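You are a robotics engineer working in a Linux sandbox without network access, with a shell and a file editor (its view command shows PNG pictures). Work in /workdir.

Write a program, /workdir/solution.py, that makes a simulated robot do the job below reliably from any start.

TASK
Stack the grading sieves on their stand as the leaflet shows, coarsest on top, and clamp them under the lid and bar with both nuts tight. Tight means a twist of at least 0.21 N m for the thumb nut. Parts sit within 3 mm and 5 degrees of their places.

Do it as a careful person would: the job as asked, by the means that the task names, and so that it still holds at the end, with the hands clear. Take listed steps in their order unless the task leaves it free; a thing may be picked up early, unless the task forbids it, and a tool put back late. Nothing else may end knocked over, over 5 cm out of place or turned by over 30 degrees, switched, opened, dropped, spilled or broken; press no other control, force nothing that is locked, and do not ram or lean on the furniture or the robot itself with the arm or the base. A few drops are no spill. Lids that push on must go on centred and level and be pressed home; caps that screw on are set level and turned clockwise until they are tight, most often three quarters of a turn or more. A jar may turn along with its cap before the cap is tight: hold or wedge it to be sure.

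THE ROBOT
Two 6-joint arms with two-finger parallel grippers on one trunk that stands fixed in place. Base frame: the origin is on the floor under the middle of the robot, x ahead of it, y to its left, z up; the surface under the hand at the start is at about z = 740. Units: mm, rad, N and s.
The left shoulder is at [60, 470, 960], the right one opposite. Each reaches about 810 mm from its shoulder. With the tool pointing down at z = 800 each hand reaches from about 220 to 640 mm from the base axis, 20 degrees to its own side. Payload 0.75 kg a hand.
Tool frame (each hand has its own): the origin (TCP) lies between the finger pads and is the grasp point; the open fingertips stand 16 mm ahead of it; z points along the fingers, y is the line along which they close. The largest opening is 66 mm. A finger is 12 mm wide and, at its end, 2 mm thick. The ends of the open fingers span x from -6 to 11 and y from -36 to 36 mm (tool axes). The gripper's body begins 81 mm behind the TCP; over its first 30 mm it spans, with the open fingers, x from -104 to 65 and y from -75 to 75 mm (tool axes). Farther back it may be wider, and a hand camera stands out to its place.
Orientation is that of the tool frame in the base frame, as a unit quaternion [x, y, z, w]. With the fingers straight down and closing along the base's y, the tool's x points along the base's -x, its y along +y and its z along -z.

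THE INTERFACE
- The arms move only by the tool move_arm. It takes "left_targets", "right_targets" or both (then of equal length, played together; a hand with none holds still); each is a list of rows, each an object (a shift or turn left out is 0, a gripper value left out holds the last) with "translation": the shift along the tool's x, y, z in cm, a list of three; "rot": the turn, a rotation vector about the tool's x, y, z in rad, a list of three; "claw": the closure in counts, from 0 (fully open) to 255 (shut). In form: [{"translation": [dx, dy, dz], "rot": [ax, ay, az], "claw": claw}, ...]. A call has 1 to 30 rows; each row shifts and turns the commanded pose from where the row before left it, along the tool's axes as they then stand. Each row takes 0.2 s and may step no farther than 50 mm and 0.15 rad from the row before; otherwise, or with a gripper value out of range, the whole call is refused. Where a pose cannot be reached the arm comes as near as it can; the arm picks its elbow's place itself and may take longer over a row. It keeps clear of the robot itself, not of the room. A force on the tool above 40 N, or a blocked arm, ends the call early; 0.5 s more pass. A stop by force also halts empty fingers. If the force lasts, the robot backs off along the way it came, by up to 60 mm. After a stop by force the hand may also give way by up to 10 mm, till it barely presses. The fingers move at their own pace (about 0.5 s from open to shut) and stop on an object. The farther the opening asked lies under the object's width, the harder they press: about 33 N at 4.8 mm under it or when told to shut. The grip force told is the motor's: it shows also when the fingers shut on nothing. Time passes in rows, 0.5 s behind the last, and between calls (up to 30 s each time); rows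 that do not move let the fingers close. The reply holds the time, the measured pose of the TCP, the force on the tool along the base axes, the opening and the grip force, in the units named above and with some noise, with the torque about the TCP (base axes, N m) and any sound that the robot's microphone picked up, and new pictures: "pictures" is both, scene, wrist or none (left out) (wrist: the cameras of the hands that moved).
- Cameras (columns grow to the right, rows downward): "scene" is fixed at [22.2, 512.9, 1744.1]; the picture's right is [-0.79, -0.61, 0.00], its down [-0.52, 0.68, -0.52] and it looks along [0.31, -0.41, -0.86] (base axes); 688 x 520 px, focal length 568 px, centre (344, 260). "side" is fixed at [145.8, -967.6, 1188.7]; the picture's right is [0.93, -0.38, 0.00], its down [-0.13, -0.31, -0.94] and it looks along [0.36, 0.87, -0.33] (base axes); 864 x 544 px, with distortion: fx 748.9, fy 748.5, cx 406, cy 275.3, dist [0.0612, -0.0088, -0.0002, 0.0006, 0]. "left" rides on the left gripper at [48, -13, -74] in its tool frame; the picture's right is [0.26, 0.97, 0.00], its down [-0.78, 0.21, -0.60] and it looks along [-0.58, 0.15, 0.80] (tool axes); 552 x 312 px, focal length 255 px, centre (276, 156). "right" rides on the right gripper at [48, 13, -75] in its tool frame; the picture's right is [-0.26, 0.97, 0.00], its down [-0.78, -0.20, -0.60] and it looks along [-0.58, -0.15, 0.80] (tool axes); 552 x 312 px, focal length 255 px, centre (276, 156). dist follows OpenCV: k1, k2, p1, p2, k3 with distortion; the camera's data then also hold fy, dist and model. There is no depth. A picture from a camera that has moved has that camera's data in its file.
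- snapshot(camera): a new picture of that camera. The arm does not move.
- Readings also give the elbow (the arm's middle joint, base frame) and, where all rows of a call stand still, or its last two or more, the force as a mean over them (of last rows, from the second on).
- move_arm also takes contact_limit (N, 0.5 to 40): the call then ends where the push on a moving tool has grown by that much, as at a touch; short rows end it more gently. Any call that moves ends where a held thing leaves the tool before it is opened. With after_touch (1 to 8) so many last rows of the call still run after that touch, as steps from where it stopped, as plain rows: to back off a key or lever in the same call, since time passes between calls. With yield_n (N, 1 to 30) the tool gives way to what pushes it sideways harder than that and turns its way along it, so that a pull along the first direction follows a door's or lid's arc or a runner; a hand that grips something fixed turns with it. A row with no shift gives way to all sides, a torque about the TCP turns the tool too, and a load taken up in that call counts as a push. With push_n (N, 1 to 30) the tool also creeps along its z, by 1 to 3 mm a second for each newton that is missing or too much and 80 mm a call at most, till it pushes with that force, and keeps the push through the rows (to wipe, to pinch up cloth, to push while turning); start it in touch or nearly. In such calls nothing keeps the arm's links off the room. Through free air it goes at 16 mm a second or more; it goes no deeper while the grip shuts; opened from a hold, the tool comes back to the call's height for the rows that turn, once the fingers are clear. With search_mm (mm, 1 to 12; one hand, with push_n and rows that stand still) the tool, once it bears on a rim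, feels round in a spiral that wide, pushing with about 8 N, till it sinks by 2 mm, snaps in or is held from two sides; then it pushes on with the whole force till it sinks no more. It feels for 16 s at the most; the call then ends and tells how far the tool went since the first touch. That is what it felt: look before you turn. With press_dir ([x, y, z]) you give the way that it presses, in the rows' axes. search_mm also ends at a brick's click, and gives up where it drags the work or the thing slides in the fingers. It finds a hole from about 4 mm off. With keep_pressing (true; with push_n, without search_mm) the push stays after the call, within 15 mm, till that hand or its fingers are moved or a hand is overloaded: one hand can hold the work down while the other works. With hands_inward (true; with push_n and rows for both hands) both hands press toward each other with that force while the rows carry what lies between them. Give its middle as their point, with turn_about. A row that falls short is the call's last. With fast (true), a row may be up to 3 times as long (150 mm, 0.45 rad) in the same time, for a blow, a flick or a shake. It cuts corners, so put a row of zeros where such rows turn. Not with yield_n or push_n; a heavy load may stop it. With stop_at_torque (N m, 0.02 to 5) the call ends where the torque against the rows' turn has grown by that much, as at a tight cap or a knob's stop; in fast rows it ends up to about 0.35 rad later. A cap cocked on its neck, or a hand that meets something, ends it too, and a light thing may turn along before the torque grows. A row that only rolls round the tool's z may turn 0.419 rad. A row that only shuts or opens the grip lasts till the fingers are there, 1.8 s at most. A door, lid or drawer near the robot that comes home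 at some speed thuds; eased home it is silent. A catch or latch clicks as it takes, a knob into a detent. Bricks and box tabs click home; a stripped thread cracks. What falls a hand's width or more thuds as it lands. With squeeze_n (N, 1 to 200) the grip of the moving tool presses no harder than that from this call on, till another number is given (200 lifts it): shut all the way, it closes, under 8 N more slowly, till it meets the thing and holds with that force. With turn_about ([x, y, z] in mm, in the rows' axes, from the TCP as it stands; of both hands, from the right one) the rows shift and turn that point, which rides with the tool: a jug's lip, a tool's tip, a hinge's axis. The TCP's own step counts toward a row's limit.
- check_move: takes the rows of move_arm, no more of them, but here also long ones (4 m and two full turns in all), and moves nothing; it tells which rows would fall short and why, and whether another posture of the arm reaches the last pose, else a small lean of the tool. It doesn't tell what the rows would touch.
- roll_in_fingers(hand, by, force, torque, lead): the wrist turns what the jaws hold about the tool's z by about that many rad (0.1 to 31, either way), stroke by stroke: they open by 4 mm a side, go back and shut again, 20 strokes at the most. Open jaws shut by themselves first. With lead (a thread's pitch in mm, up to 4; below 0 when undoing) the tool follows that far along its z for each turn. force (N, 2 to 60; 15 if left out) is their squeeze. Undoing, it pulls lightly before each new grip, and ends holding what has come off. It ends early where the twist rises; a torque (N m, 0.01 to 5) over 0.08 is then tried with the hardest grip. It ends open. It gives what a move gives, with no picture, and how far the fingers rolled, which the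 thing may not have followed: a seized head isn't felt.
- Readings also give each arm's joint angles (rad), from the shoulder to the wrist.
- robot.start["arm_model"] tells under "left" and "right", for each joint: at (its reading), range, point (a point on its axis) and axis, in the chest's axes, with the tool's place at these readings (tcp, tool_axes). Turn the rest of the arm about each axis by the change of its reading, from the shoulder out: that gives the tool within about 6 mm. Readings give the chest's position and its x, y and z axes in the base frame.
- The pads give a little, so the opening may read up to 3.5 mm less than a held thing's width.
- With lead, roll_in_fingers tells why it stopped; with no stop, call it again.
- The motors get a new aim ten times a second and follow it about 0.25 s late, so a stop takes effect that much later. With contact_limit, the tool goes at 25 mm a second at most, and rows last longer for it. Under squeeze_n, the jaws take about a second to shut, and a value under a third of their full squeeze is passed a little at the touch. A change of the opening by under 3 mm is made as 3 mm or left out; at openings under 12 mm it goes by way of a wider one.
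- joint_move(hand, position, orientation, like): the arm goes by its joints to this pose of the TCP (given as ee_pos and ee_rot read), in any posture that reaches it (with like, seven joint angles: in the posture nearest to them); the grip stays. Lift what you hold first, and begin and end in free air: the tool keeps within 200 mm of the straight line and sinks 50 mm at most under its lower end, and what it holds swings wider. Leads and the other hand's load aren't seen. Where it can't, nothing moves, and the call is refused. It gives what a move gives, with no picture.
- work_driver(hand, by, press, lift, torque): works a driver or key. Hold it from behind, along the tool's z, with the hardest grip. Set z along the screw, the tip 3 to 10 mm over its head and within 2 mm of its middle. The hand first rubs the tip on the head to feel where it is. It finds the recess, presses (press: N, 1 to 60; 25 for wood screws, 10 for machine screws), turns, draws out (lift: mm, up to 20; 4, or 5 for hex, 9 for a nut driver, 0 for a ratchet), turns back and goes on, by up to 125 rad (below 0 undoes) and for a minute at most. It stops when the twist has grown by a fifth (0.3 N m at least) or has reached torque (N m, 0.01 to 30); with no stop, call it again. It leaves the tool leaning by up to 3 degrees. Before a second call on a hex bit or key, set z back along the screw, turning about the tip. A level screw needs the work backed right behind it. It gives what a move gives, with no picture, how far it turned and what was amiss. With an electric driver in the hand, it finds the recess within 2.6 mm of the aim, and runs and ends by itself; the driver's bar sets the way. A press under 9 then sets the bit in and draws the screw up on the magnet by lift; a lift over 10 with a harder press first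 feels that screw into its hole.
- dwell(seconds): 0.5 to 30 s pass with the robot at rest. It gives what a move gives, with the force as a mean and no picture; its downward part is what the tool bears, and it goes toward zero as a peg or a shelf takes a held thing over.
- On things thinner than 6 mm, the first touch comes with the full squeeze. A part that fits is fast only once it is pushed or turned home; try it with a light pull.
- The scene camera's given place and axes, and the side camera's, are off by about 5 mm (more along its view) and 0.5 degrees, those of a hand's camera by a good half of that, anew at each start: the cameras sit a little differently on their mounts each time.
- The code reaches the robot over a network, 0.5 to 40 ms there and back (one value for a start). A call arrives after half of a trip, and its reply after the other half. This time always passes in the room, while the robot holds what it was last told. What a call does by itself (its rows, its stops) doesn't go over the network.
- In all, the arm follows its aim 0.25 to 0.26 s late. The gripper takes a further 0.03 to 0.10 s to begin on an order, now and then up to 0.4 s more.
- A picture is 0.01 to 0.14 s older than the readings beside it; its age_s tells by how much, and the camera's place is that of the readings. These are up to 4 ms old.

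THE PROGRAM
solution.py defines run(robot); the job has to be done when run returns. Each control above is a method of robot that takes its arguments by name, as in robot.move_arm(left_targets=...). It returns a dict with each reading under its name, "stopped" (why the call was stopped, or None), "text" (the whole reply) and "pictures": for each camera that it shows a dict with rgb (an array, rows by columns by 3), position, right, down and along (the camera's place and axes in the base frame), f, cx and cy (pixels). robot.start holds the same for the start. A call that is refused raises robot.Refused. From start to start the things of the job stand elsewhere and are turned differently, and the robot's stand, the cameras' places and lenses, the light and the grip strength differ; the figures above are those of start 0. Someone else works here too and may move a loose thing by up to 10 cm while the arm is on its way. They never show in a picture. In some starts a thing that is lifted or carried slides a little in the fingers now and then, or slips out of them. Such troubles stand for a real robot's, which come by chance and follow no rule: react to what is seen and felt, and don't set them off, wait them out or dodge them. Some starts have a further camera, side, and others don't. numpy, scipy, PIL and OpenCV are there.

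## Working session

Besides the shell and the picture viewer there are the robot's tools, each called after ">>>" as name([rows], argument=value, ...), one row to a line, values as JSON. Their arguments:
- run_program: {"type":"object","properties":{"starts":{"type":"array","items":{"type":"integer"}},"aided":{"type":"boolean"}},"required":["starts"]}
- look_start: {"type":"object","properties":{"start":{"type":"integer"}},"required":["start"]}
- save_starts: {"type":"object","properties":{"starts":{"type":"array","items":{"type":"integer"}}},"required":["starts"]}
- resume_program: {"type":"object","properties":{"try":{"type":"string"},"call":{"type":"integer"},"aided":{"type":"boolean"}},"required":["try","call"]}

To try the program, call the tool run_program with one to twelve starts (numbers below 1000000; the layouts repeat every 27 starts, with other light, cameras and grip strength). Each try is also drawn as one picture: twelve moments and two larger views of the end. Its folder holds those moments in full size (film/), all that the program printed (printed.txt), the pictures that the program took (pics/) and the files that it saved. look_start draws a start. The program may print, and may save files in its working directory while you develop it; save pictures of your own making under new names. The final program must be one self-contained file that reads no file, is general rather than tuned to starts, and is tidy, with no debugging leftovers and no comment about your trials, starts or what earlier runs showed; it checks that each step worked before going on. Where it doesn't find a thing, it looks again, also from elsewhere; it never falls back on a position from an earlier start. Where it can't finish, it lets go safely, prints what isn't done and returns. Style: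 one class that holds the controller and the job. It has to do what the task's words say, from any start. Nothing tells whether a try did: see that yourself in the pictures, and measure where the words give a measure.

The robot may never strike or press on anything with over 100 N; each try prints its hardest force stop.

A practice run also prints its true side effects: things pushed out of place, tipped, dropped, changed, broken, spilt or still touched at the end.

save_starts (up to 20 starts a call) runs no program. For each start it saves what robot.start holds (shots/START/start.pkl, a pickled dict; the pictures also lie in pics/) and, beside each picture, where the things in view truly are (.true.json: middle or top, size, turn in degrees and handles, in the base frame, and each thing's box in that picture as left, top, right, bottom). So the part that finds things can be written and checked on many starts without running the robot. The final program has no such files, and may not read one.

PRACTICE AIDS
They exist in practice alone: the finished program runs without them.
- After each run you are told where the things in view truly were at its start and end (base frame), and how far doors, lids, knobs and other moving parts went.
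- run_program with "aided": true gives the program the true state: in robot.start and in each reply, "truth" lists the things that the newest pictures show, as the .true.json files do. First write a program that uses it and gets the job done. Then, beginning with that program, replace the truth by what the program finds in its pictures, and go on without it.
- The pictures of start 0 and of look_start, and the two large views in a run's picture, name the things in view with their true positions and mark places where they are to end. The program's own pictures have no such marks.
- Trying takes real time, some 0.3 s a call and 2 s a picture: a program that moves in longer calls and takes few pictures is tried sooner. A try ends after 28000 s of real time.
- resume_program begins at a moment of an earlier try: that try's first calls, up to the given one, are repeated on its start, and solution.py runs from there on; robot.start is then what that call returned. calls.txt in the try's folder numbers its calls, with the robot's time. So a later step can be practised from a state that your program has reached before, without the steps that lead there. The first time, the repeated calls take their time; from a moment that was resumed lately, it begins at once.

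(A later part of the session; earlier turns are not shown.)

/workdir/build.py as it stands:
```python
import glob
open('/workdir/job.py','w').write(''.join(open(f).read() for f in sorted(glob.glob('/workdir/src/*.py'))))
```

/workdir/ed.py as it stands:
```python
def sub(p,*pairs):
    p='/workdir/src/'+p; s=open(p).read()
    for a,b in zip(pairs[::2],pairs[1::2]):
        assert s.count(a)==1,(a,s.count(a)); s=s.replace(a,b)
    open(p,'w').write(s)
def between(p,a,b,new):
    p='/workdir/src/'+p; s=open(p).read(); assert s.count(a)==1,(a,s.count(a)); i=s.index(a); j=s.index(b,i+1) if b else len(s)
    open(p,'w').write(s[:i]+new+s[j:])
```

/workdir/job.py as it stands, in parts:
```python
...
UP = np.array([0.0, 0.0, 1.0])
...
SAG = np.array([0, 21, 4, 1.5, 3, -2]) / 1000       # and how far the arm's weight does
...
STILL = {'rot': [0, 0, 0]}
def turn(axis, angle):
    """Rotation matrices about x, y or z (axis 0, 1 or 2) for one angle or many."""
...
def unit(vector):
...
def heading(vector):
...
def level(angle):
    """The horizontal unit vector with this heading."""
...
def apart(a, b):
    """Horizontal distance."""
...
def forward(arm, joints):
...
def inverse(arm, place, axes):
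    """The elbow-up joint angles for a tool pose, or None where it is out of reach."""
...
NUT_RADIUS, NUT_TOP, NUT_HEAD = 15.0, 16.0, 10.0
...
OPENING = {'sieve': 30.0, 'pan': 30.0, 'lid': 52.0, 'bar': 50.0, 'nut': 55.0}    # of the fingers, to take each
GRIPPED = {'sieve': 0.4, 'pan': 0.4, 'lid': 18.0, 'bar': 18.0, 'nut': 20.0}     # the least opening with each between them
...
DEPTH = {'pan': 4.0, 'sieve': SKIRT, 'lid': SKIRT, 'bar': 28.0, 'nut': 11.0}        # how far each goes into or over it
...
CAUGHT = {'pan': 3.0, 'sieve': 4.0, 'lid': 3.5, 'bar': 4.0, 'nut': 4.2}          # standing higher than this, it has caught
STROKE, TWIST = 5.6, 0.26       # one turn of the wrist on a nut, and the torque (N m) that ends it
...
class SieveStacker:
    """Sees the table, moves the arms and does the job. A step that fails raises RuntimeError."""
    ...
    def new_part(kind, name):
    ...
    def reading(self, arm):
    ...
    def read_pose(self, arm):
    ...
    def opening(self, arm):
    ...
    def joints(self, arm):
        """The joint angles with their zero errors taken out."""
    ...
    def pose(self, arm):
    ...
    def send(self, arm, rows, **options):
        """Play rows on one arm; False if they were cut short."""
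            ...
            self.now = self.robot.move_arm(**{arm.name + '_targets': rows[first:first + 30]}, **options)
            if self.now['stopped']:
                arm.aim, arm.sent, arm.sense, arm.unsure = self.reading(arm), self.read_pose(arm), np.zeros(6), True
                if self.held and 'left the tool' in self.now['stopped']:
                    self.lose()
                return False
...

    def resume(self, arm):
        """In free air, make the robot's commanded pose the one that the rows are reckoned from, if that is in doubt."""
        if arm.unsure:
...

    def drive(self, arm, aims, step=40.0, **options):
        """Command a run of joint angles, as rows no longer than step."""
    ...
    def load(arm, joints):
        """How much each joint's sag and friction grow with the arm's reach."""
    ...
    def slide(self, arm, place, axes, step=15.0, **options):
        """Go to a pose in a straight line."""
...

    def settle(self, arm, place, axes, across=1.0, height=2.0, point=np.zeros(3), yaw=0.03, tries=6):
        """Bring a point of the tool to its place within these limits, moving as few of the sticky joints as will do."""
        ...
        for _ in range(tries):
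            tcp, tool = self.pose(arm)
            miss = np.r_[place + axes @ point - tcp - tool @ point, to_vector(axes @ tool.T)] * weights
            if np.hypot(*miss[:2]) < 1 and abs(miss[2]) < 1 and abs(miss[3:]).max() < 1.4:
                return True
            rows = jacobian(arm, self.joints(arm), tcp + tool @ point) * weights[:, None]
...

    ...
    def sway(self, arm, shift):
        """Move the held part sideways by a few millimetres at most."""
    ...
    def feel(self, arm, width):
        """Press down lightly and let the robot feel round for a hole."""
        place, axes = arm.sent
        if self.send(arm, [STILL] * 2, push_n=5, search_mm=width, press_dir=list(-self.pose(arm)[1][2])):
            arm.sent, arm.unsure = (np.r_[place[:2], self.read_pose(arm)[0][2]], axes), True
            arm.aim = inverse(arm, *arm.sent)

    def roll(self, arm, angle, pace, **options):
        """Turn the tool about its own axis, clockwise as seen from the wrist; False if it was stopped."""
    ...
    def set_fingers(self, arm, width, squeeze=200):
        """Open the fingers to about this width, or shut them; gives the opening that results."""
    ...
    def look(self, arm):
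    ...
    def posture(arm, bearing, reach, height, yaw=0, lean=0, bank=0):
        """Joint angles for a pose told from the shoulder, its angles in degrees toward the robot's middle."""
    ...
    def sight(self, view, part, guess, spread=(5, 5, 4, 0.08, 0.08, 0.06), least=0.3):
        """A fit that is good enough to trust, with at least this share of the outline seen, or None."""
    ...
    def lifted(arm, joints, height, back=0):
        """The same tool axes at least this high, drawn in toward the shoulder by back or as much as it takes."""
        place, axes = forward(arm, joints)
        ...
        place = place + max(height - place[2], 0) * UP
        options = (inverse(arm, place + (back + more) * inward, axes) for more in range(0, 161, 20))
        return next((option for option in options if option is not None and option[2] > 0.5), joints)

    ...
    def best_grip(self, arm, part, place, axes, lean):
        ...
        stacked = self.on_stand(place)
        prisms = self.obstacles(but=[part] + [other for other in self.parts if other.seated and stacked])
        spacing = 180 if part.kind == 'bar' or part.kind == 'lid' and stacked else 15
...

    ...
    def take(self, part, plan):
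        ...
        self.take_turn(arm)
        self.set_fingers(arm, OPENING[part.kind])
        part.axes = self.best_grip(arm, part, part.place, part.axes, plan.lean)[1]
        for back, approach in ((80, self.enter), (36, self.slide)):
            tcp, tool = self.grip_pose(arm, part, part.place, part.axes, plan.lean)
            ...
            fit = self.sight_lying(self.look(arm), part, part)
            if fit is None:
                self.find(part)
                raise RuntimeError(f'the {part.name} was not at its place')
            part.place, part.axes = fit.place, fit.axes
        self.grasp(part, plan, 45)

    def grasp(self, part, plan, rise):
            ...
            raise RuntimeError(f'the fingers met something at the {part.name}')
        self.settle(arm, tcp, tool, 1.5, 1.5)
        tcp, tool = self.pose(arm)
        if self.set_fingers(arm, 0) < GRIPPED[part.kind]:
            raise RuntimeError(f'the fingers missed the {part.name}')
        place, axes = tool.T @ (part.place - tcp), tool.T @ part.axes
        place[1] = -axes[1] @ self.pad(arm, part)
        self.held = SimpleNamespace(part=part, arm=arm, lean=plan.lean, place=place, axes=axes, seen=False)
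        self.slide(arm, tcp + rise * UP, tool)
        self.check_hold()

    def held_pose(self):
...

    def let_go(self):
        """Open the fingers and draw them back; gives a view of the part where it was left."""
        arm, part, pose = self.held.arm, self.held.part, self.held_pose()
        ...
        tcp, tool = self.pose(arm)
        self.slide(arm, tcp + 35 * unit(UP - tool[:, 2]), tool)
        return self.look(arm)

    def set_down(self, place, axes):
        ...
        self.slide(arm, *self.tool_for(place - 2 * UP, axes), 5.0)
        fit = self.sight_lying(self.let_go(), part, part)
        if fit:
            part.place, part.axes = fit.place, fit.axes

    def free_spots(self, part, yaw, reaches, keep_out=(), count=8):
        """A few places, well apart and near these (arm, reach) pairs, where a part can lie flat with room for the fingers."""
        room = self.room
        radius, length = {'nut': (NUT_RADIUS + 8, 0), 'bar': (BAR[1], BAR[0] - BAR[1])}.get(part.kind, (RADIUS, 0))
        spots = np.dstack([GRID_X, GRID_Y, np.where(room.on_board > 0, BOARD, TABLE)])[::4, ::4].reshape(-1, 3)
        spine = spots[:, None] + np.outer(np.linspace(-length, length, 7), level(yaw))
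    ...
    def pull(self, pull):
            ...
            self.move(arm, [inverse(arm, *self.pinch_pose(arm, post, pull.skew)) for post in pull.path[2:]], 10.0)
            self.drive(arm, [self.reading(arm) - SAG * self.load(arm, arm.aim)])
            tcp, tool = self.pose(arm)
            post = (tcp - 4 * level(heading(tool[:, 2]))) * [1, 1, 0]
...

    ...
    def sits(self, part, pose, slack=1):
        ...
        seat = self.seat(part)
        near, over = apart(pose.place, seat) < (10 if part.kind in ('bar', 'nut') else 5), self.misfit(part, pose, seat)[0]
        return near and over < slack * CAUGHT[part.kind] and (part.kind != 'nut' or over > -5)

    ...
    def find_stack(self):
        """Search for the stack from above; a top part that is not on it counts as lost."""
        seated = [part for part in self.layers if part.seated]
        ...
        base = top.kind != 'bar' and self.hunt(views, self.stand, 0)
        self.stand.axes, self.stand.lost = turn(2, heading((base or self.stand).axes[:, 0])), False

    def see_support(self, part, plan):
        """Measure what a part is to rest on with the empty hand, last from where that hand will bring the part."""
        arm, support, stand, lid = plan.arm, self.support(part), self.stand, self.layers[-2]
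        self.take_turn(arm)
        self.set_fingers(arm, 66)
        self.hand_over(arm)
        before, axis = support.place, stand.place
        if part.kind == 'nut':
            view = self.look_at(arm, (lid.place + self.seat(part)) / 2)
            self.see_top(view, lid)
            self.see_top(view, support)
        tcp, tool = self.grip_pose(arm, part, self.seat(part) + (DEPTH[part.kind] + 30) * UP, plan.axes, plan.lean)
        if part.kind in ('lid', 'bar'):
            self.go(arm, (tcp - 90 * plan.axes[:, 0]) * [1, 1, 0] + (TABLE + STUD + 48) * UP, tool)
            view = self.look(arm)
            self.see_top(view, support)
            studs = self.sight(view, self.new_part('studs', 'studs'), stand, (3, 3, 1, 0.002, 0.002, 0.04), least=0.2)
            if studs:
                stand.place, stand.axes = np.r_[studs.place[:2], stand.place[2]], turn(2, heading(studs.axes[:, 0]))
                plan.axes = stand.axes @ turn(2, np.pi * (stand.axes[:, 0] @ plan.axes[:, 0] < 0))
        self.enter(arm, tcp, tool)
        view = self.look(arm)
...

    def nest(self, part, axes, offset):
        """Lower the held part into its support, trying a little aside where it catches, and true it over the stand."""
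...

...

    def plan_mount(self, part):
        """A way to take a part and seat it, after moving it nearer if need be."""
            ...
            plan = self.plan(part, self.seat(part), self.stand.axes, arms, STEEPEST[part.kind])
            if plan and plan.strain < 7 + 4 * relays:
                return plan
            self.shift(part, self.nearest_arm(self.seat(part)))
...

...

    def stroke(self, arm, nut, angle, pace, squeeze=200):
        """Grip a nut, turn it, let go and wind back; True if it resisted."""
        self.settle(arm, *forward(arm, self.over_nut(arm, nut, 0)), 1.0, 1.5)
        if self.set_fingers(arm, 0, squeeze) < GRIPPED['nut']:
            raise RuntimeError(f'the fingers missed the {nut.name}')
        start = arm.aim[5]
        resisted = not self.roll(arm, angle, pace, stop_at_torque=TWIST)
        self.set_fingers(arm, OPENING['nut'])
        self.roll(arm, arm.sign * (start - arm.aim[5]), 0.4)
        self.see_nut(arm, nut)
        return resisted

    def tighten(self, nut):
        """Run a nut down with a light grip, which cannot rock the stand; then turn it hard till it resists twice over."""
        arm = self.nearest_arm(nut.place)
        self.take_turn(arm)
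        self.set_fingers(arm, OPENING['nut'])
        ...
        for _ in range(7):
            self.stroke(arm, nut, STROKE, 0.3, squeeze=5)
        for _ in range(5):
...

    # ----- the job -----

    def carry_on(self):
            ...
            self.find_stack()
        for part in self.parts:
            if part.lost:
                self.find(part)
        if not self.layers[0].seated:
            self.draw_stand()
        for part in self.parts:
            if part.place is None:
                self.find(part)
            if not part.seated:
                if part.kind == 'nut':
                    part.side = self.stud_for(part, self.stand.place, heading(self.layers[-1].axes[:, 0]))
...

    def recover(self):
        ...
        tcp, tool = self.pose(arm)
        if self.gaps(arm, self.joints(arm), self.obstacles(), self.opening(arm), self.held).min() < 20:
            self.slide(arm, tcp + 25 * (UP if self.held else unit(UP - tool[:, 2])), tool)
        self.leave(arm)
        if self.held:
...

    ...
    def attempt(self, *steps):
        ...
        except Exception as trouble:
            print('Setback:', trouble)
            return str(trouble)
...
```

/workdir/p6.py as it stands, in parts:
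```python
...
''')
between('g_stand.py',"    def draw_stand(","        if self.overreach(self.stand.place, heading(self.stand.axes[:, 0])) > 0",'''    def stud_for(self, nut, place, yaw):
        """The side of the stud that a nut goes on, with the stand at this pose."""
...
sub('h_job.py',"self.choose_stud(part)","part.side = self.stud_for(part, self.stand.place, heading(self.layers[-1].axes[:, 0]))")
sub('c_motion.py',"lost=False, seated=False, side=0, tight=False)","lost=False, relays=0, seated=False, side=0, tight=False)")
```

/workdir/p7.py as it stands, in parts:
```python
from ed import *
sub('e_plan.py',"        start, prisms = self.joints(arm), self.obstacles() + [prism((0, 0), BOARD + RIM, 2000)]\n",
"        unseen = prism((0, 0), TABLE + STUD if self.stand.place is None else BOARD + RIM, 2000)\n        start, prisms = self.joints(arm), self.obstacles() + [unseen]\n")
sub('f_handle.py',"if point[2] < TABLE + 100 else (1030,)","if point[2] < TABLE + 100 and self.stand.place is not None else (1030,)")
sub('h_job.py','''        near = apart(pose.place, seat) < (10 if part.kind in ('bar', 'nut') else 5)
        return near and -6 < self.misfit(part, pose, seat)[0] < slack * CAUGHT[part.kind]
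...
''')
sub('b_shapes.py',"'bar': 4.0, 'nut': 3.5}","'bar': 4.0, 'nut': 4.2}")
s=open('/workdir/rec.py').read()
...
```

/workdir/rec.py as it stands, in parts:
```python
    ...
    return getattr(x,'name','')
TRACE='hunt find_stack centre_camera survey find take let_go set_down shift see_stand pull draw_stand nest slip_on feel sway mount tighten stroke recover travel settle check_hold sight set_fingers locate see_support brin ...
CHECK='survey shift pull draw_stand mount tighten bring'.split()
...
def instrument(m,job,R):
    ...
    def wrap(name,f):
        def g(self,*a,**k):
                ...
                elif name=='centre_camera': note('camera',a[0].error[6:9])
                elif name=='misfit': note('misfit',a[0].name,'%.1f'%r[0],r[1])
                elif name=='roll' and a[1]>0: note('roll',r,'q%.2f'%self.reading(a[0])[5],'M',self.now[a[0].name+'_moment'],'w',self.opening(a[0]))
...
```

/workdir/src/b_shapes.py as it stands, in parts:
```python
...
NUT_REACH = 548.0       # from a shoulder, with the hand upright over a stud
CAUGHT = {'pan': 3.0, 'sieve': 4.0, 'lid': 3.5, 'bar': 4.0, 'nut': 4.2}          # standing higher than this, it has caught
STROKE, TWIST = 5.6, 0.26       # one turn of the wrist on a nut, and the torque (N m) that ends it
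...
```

```bash
cd /workdir && rm -f v/nuts.pkl && cp -r src src_022 && python - <<'E'
from ed import *
sub('c_motion.py',
"""            if self.now['stopped']:
                arm.aim, arm.sent, arm.sense, arm.unsure = self.reading(arm), self.read_pose(arm), np.zeros(6), True
                if self.held and 'left the tool' in self.now['stopped']:
""",
"""            if self.now['stopped'] or 'out of reach' in self.now['text']:
                arm.aim, arm.sent, arm.sense, arm.unsure = self.reading(arm), self.read_pose(arm), np.zeros(6), True
                if self.held and 'left the tool' in (self.now['stopped'] or ''):
""",
'''        """In free air, make the robot's commanded pose the one that the rows are reckoned from, if that is in doubt."""''',
'''        """Make the robot's commanded pose the one that the rows are reckoned from, if that is in doubt."""''',
"""        place, axes = arm.sent
        if self.send(arm, [STILL] * 2, push_n=5, search_mm=width, press_dir=list(-self.pose(arm)[1][2])):
            arm.sent, arm.unsure = (np.r_[place[:2], self.read_pose(arm)[0][2]], axes), True
            arm.aim = inverse(arm, *arm.sent)
""",
"""        self.send(arm, [STILL] * 2, push_n=5, search_mm=width, press_dir=list(-self.pose(arm)[1][2]))
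        arm.unsure = True
        self.relax(arm)
""",
"""    def settle(self, arm, place, axes, across""",
'''    def relax(self, arm):
        """Aim at where the arm stands, so that it neither pushes nor creeps."""
        aim, arm.sense = self.reading(arm) - SAG * self.load(arm, arm.aim), np.zeros(6)
        if arm.unsure:
            arm.aim, arm.sent = aim, forward(arm, aim)
            self.resume(arm)
        else:
            self.drive(arm, [aim])

    def settle(self, arm, place, axes, across''')
sub('g_stand.py',"            self.drive(arm, [self.reading(arm) - SAG * self.load(arm, arm.aim)])\n","            self.relax(arm)\n")
sub('e_plan.py',
"""drawn in toward the shoulder by back or as much as it takes.""","""drawn in toward the shoulder by back, or as near to that as suits the arm.""",
"""for more in range(0, 161, 20))
        return next((option for option in options if option is not None and option[2] > 0.5), joints)""",
"""for more in np.r_[0:161:20, -20:-241:-20])
        return next((option for option in options if option is not None and option[1] > -0.45 and option[2] > 0.5), joints)""")
sub('b_shapes.py',"CAUGHT = {'pan': 3.0,","CAUGHT = {'pan': 3.5,")
E
python - <<'E'
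import sys; sys.path.insert(0,'/workdir')
import os; os.chdir('/workdir')
os.system('python build.py')
import job,numpy as np
from types import SimpleNamespace as N
arm=N(sign=1,shoulder=np.array([60.,-470,960]))
for p in [(15,250,1040)]+job.SURVEY: print(np.round(job.SieveStacker.posture(arm,*p),2))
E
```

```text
[ 0.26 -0.36  2.    0.    1.5  -0.  ]
[ 0.2  -0.26  1.92  0.08  1.63  0.46]
[0.18 0.32 1.21 0.07 1.77 0.41]
[ 0.33 -0.12  1.84  0.29  1.55  0.16]
[ 0.96  0.02  1.66  0.    1.64 -0.  ]
[0.94 0.24 1.38 0.05 1.27 1.37]
[ 0.86  0.52  0.89 -0.17  1.82  0.03]
[0.61 0.64 0.71 0.   1.79 2.62]
[0.26 0.44 1.06 0.   1.65 1.22]
[ 0.14  0.53  0.91  0.    1.71 -1.57]
[ 0.35 -0.16  1.89 -0.31  1.34 -0.83]
```

```bash
cd /workdir && grep -h "slipped\|left the tool\|SOUND" runs/0[12]*/trace.txt | cut -c1-160 | sort | uniq -c | sort -rn | head -20; for d in runs/021_* runs/022_*; do echo $d $(grep -c . $d/printed.txt) $(grep Setback $d/printed.txt | sort | uniq -c | sort -rn | head -4 | sed 's/Setback://' | tr '\n' ';' | cut -c1-220); done
```

```text
      1  655 1004.5     SOUND heard: thud
      1  588 1093.8     STOPPED stopped in row 7 (left hand): the held thing left the tool; the commanded pose is now the measured one
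      1  578 1016.5     STOPPED stopped in row 9 (left hand): the held thing left the tool; the commanded pose is now the measured one
      1  569  965.4     SOUND heard: thud
      1  543  894.2     SOUND heard: thud
      1  508  899.7     STOPPED stopped in row 9 (right hand): the held thing left the tool; the commanded pose is now the measured one
      1  493  867.9     STOPPED stopped in row 9 (left hand): the held thing left the tool; the commanded pose is now the measured one
      1  437  737.0     !! travel RuntimeError('the lid slipped out of the fingers')
      1  437  735.0     STOPPED stopped in row 5 (right hand): the held thing left the tool; the commanded pose is now the measured one
      1  112  211.7    STOPPED stopped in row 25 (right hand): the held thing left the tool; the commanded pose is now the measured one
runs/021_start1 8 4 the pan does not go into its seat; 2 the right arm cannot reach that far;
runs/021_start10 12 4 the first nut does not run down tight; 3 the first nut was not at its place; 1 the right arm cannot reach that far; 1 the lid slipped out of the fingers;
runs/021_start11 11 4 the stand is not at its place; 2 the left arm cannot reach that far; 1 the pan was not at its place; 1 the left arm met something on its way;
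runs/021_start2 10 4 the stand is not at its place; 3 the right arm met something on its way; 1 the pan does not go into its seat;
runs/021_start3 14
runs/021_start4 6 4 the right arm cannot reach that far;
runs/021_start5 6 4 the bar is not at its place;
runs/021_start6 6 4 the pan does not go into its seat;
runs/021_start7 6 4 there is no room to draw the stand nearer;
runs/021_start8 6 4 the bar is not at its place;
runs/022_start13 2
runs/022_start14 8 5 the first nut is not on its stud; 1 the first nut was not at its place;
runs/022_start15 2
runs/022_start16 8 5 the first nut is not on its stud; 1 the pan was not at its place;
runs/022_start17 7 5 there is no way to move the second nut;
runs/022_start18 11 5 the second nut is not on its stud; 1 the pan does not go into its seat; 1 the left arm met something on its way; 1 the first nut was not at its place;
runs/022_start19 2
runs/022_start20 2
runs/022_start21 2
runs/022_start22 2
```

```bash
cd /workdir && python - <<'E'
from ed import *
sub('e_plan.py',"[other for other in self.parts if other.seated and stacked]","[other for other in self.layers if other.seated and stacked]")
sub('f_handle.py',
"""        self.settle(arm, tcp, tool, 1.5, 1.5)
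        tcp, tool = self.pose(arm)
        if self.set_fingers(arm, 0) < GRIPPED[part.kind]:
""",
"""        self.settle(arm, tcp, tool, 1.5, 1.5)
        self.relax(arm)
        tcp, tool = self.pose(arm)
        if self.set_fingers(arm, 0) < GRIPPED[part.kind]:
""",
"""        self.slide(arm, tcp + rise * UP, tool)
        self.check_hold()
""",
"""        part.seated = False
        if rise:
            self.slide(arm, tcp + rise * UP, tool)
        self.check_hold()
""",
"""        self.slide(arm, tcp + 35 * unit(UP - tool[:, 2]), tool)
        return self.look(arm)
""",
"""        self.back_off(arm)
        return self.look(arm)
""",
"""        self.set_fingers(arm, OPENING[part.kind])
        tcp, tool = self.pose(arm)
""","""        self.set_fingers(arm, OPENING[part.kind])
""",
'''    def let_go(self):
''','''    def back_off(self, arm):
        """Lift what the hand holds, or draw its empty fingers back."""
        self.resume(arm)
        tcp, tool = self.pose(arm)
        tcp = tcp + 35 * (UP if self.held else unit(UP - tool[:, 2]))
        self.slide(arm, tcp, tool)
        self.settle(arm, tcp, tool, 10.0, 8.0, yaw=0.1)

    def let_go(self):
''')
sub('h_job.py',
"""        near, over = apart(pose.place, seat) < (10 if part.kind in ('bar', 'nut') else 5), self.misfit(part, pose, seat)[0]
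""",
"""        near, over = apart(pose.place, seat) < {'bar': 6, 'nut': 10}.get(part.kind, 5), self.misfit(part, pose, seat)[0]
""",
'''        """Search for the stack from above; a top part that is not on it counts as lost."""''',
'''        """Search for the stack from above; a top part or a loose nut that is not on it counts as lost."""''',
"""        self.stand.axes, self.stand.lost = turn(2, heading((base or self.stand).axes[:, 0])), False
""",
'''        self.stand.axes, self.stand.lost = turn(2, heading((base or self.stand).axes[:, 0])), False
        for nut in self.nuts:
            if nut.seated and not nut.tight and not self.hunt(views + [self.look_at(arm, nut.place)], nut, 0, 0.2):
                nut.seated, nut.lost = False, True

    def see_studs(self, view):
        """Measure the stand by its studs, which stay in sight when the stack hides its base."""
        stand, studs = self.stand, self.new_part('studs', 'studs')
        guesses = [SimpleNamespace(place=stand.place + along * stand.axes[:, 0], axes=turn(2, yaw) @ stand.axes)
                   for along in (-2, 2) for yaw in (-0.035, 0, 0.035)]
        fits = [self.sight(view, studs, guess, (3, 3, 1, 0.002, 0.002, 0.025), least=0.55) for guess in guesses]
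        fit = max(filter(None, fits), key=lambda fit: fit.share, default=None)
        if fit is None:
            stand.lost = True
            raise RuntimeError('the studs are not at their places')
        stand.place, stand.axes = np.r_[fit.place[:2], stand.place[2]], turn(2, heading(fit.axes[:, 0]))
''',
"""            studs = self.sight(view, self.new_part('studs', 'studs'), stand, (3, 3, 1, 0.002, 0.002, 0.04), least=0.2)
            if studs:
                stand.place, stand.axes = np.r_[studs.place[:2], stand.place[2]], turn(2, heading(studs.axes[:, 0]))
                plan.axes = stand.axes @ turn(2, np.pi * (stand.axes[:, 0] @ plan.axes[:, 0] < 0))
""",
"""            self.see_studs(view)
            plan.axes = stand.axes @ turn(2, np.pi * (stand.axes[:, 0] @ plan.axes[:, 0] < 0))
""")
between('h_job.py','    def nest(self','    def plan_mount(self','''    def true_up(self, tries):
        """Sway the held part toward the stand's axis; the sieves under it follow within their play."""
        for _ in range(tries):
            if apart(self.held_pose().place, self.stand.place) > 0.8:
                self.sway(self.held.arm, (self.stand.place - self.held_pose().place) * [1, 1, 0])

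    def nest(self, part, axes, offset):
        """Lower the held part into its support, trying a little aside where it catches."""
        arm, seat = self.held.arm, self.seat(part)
        mouth = seat + DEPTH[part.kind] * UP
        for attempt in range(8):
            self.check_hold()
            self.align(mouth + offset + 4 * UP, axes, 0.9)
            self.slide(arm, *self.tool_for(seat + offset - 2 * UP, axes), 4.0)
            self.check_hold()
            over, low_side = self.misfit(part, self.held_pose(), seat)
            if over < CAUGHT[part.kind]:
                return self.true_up({'pan': 0, 'sieve': 1, 'lid': 2}[part.kind])
            hinted = np.linalg.norm(low_side) > 0.9 and attempt < 3
            offset = offset + 2 * low_side if hinted else 2 * (1 + attempt // 5) * level(2.4 * attempt)
            self.slide(arm, *self.tool_for(mouth + offset + 6 * UP, axes), 8.0)
        raise RuntimeError(f'the {part.name} does not go into its seat')

    def slip_on(self, part, axes):
        """Lower the held bar or nut over the studs, feeling round for them if it stops on their tips."""
        arm, seat = self.held.arm, self.seat(part)
        mouth, inward = seat + DEPTH[part.kind] * UP, unit((arm.shoulder - seat) * [1, 1, 0])
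        probe, search, slack = (7, 2.5, 1) if part.kind == 'nut' else (10, 4, 3)
        self.check_hold()
        for aside in (0.5 * inward, 2.5 * inward):
            if not self.held.seen:
                break
            self.align(mouth + aside + 4 * UP, axes, 0.9)
            self.slide(arm, *self.tool_for(mouth + aside - probe * UP, axes), 4.0)
            self.check_hold()
            if self.misfit(part, self.held_pose(), mouth)[0] < -3:
                self.slide(arm, *self.tool_for(np.r_[self.held_pose().place[:2], seat[2] - 2], axes), 4.0)
            else:
                self.feel(arm, search)
            self.check_hold()
            pose = self.held_pose()
            if self.held.seen and self.sits(part, pose, slack):
                return
            tcp, tool = self.pose(arm)
            self.slide(arm, tcp + (mouth[2] + 16 - pose.place[2]) * UP, tool, 6.0)
            self.slide(arm, *self.tool_for(mouth + 7 * UP, axes), 8.0)
        raise RuntimeError(f'the {part.name} does not go over the stud')

    def release(self, part):
        """Let go of a part on the stack; True if it is then seen to sit."""
        fit = self.sight_lying(self.let_go(), part, part)
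        if fit is None:
            raise RuntimeError(f'the {part.name} is not at its place')
        part.place, part.axes, part.seated = fit.place, fit.axes, self.sits(part, fit)
        if part.seated:
            part.place, part.axes = np.r_[fit.place[:2], self.seat(part)[2]], turn(2, heading(fit.axes[:, 0]))
        return part.seated

    def centre_lid(self, lid, plan):
        """Draw the seated lid by its knob, without pressing on it, till it lies midway between the posts."""
        for limit in (1.2, 1.5, 2.0):
            if lid.seated and apart(lid.place, self.stand.place) > limit:
                self.grasp(lid, plan, 0)
                self.true_up(4)
                self.release(lid)

''')
sub('h_job.py',
"""            if plan and plan.strain < 7 + 4 * relays:
""","""            if plan and plan.strain < 7 + 4 * relays and not self.on_stand(part.place):
""",
"""            fit = self.sight_lying(self.let_go(), part, part)
            if fit is None:
                raise RuntimeError(f'the {part.name} is not at its place')
            part.place, part.axes = fit.place, fit.axes
            if self.sits(part, fit):
                part.place, part.axes, part.seated = np.r_[fit.place[:2], self.seat(part)[2]], turn(2, heading(fit.axes[:, 0])), True
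                return self.leave(plan.arm)
            offset = offset + 1.5 * self.misfit(part, fit, self.seat(part))[1]
""",
"""            if self.release(part) and part.kind == 'lid':
                self.centre_lid(part, plan)
            if part.seated:
                return self.leave(plan.arm)
            offset = offset + 1.5 * self.misfit(part, part, self.seat(part))[1]
""",
"""        if fit is None:
            raise RuntimeError(f'the {nut.name} is not on its stud')
""",
"""        if fit is None:
            self.stand.lost = True
            raise RuntimeError(f'the {nut.name} is not on its stud')
""")
between('h_job.py','    def stroke(self','    def tighten(self','''    def stroke(self, arm, nut, angle, pace, squeeze=200):
        """Grip a nut, turn it, let go and wind back; True if it resisted."""
        self.settle(arm, *forward(arm, self.over_nut(arm, nut, 0)), 1.0, 2.5)
        self.relax(arm)
        if self.set_fingers(arm, 0, squeeze) < GRIPPED['nut']:
            raise RuntimeError(f'the fingers missed the {nut.name}')
        start = arm.aim[5]
        resisted = not self.roll(arm, angle, pace, stop_at_torque=TWIST) and self.opening(arm) > 2 * NUT_RADIUS - 3.5
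        self.set_fingers(arm, OPENING['nut'])
        self.see_nut(arm, nut)
        if apart(nut.place, self.pose(arm)[0]) > 7:
            raise RuntimeError(f'the {nut.name} has moved out of the middle of the hand')
        self.roll(arm, arm.sign * (start - arm.aim[5]), 0.4)
        return resisted

''')
sub('h_job.py',"self.stroke(arm, nut, STROKE, 0.3, squeeze=5)","self.stroke(arm, nut, STROKE, 0.3, squeeze=3)",
"""        for part in self.parts:
            if part.place is None:
                self.find(part)
            if not part.seated:
                if part.kind == 'nut':
                    part.side = self.stud_for(part, self.stand.place, heading(self.layers[-1].axes[:, 0]))
                self.mount(part)
            if part.kind == 'nut' and not part.tight:
                self.tighten(part)
""",
"""        for part in self.parts:
            if part.place is None:
                self.find(part)
            if not part.seated and part.kind != 'nut':
                self.mount(part)
        self.clamp()
""",
"""    # ----- the job -----
""",
'''    def clamp(self):
        """Put on and tighten the nuts, first the one that is harder to reach, as the stand may shift meanwhile."""
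        for nut in self.nuts:
            if not nut.seated:
                nut.side = self.stud_for(nut, self.stand.place, heading(self.layers[-1].axes[:, 0]))
        for nut in sorted(self.nuts, key=lambda nut: -min(apart(self.seat(nut), arm.shoulder) for arm in self.arms)):
            if not nut.seated:
                self.mount(nut)
            if not nut.tight:
                self.tighten(nut)

    # ----- the job -----
''',
"""        tcp, tool = self.pose(arm)
        if self.gaps(arm, self.joints(arm), self.obstacles(), self.opening(arm), self.held).min() < 20:
            self.slide(arm, tcp + 25 * (UP if self.held else unit(UP - tool[:, 2])), tool)
""",
"""        if self.gaps(arm, self.joints(arm), self.obstacles(), self.opening(arm), self.held).min() < 20:
            self.back_off(arm)
""")
E
python build.py; grep -n "def let_go" -A9 job.py; python -c "import job"; grep -h "roll False" runs/022_*/trace.txt | awk '{print $NF}' | sort -n | uniq -c | head -40 | tr '\n' ' '
```

```text
1224:    def let_go(self):
1225-        """Open the fingers and draw them back; gives a view of the part where it was left."""
1226-        arm, part, pose = self.held.arm, self.held.part, self.held_pose()
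1227-        part.place, part.axes, self.held = pose.place, pose.axes, None
1228-        self.set_fingers(arm, OPENING[part.kind])
1229-        self.back_off(arm)
1230-        return self.look(arm)
1231-
1232-    def set_down(self, place, axes):
1233-        """Lay the held part on a free spot."""
      1 10.2       1 22.6       3 29.8       6 29.9       2 30.0       1 30.1       5 30.2       6 30.7       6 30.8       1 30.9       1 31.0 
```

```bash
cd /workdir && python - <<'E'
from ed import *
sub('h_job.py',
"""        for nut in self.nuts:
            if not nut.seated:
                nut.side = self.stud_for(nut, self.stand.place, heading(self.layers[-1].axes[:, 0]))
""",
"""        first, second = self.nuts
        if not first.seated:
            first.side = self.stud_for(first, self.stand.place, heading(self.layers[-1].axes[:, 0]))
        second.side = -first.side
""")
s=open('rec.py').read()
s=s.replace("TRACE='hunt ","TRACE='centre_lid hunt ").replace("note('misfit',a[0].name,'%.1f'%r[0],r[1])","note('misfit',a[0].name,'%.1f'%r[0],r[1],a[1].place-a[2])")
open('rec.py','w').write(s)
E
python build.py; python -m pyflakes job.py 2>&1 | head
```

```text
python3.13: No module named pyflakes
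```

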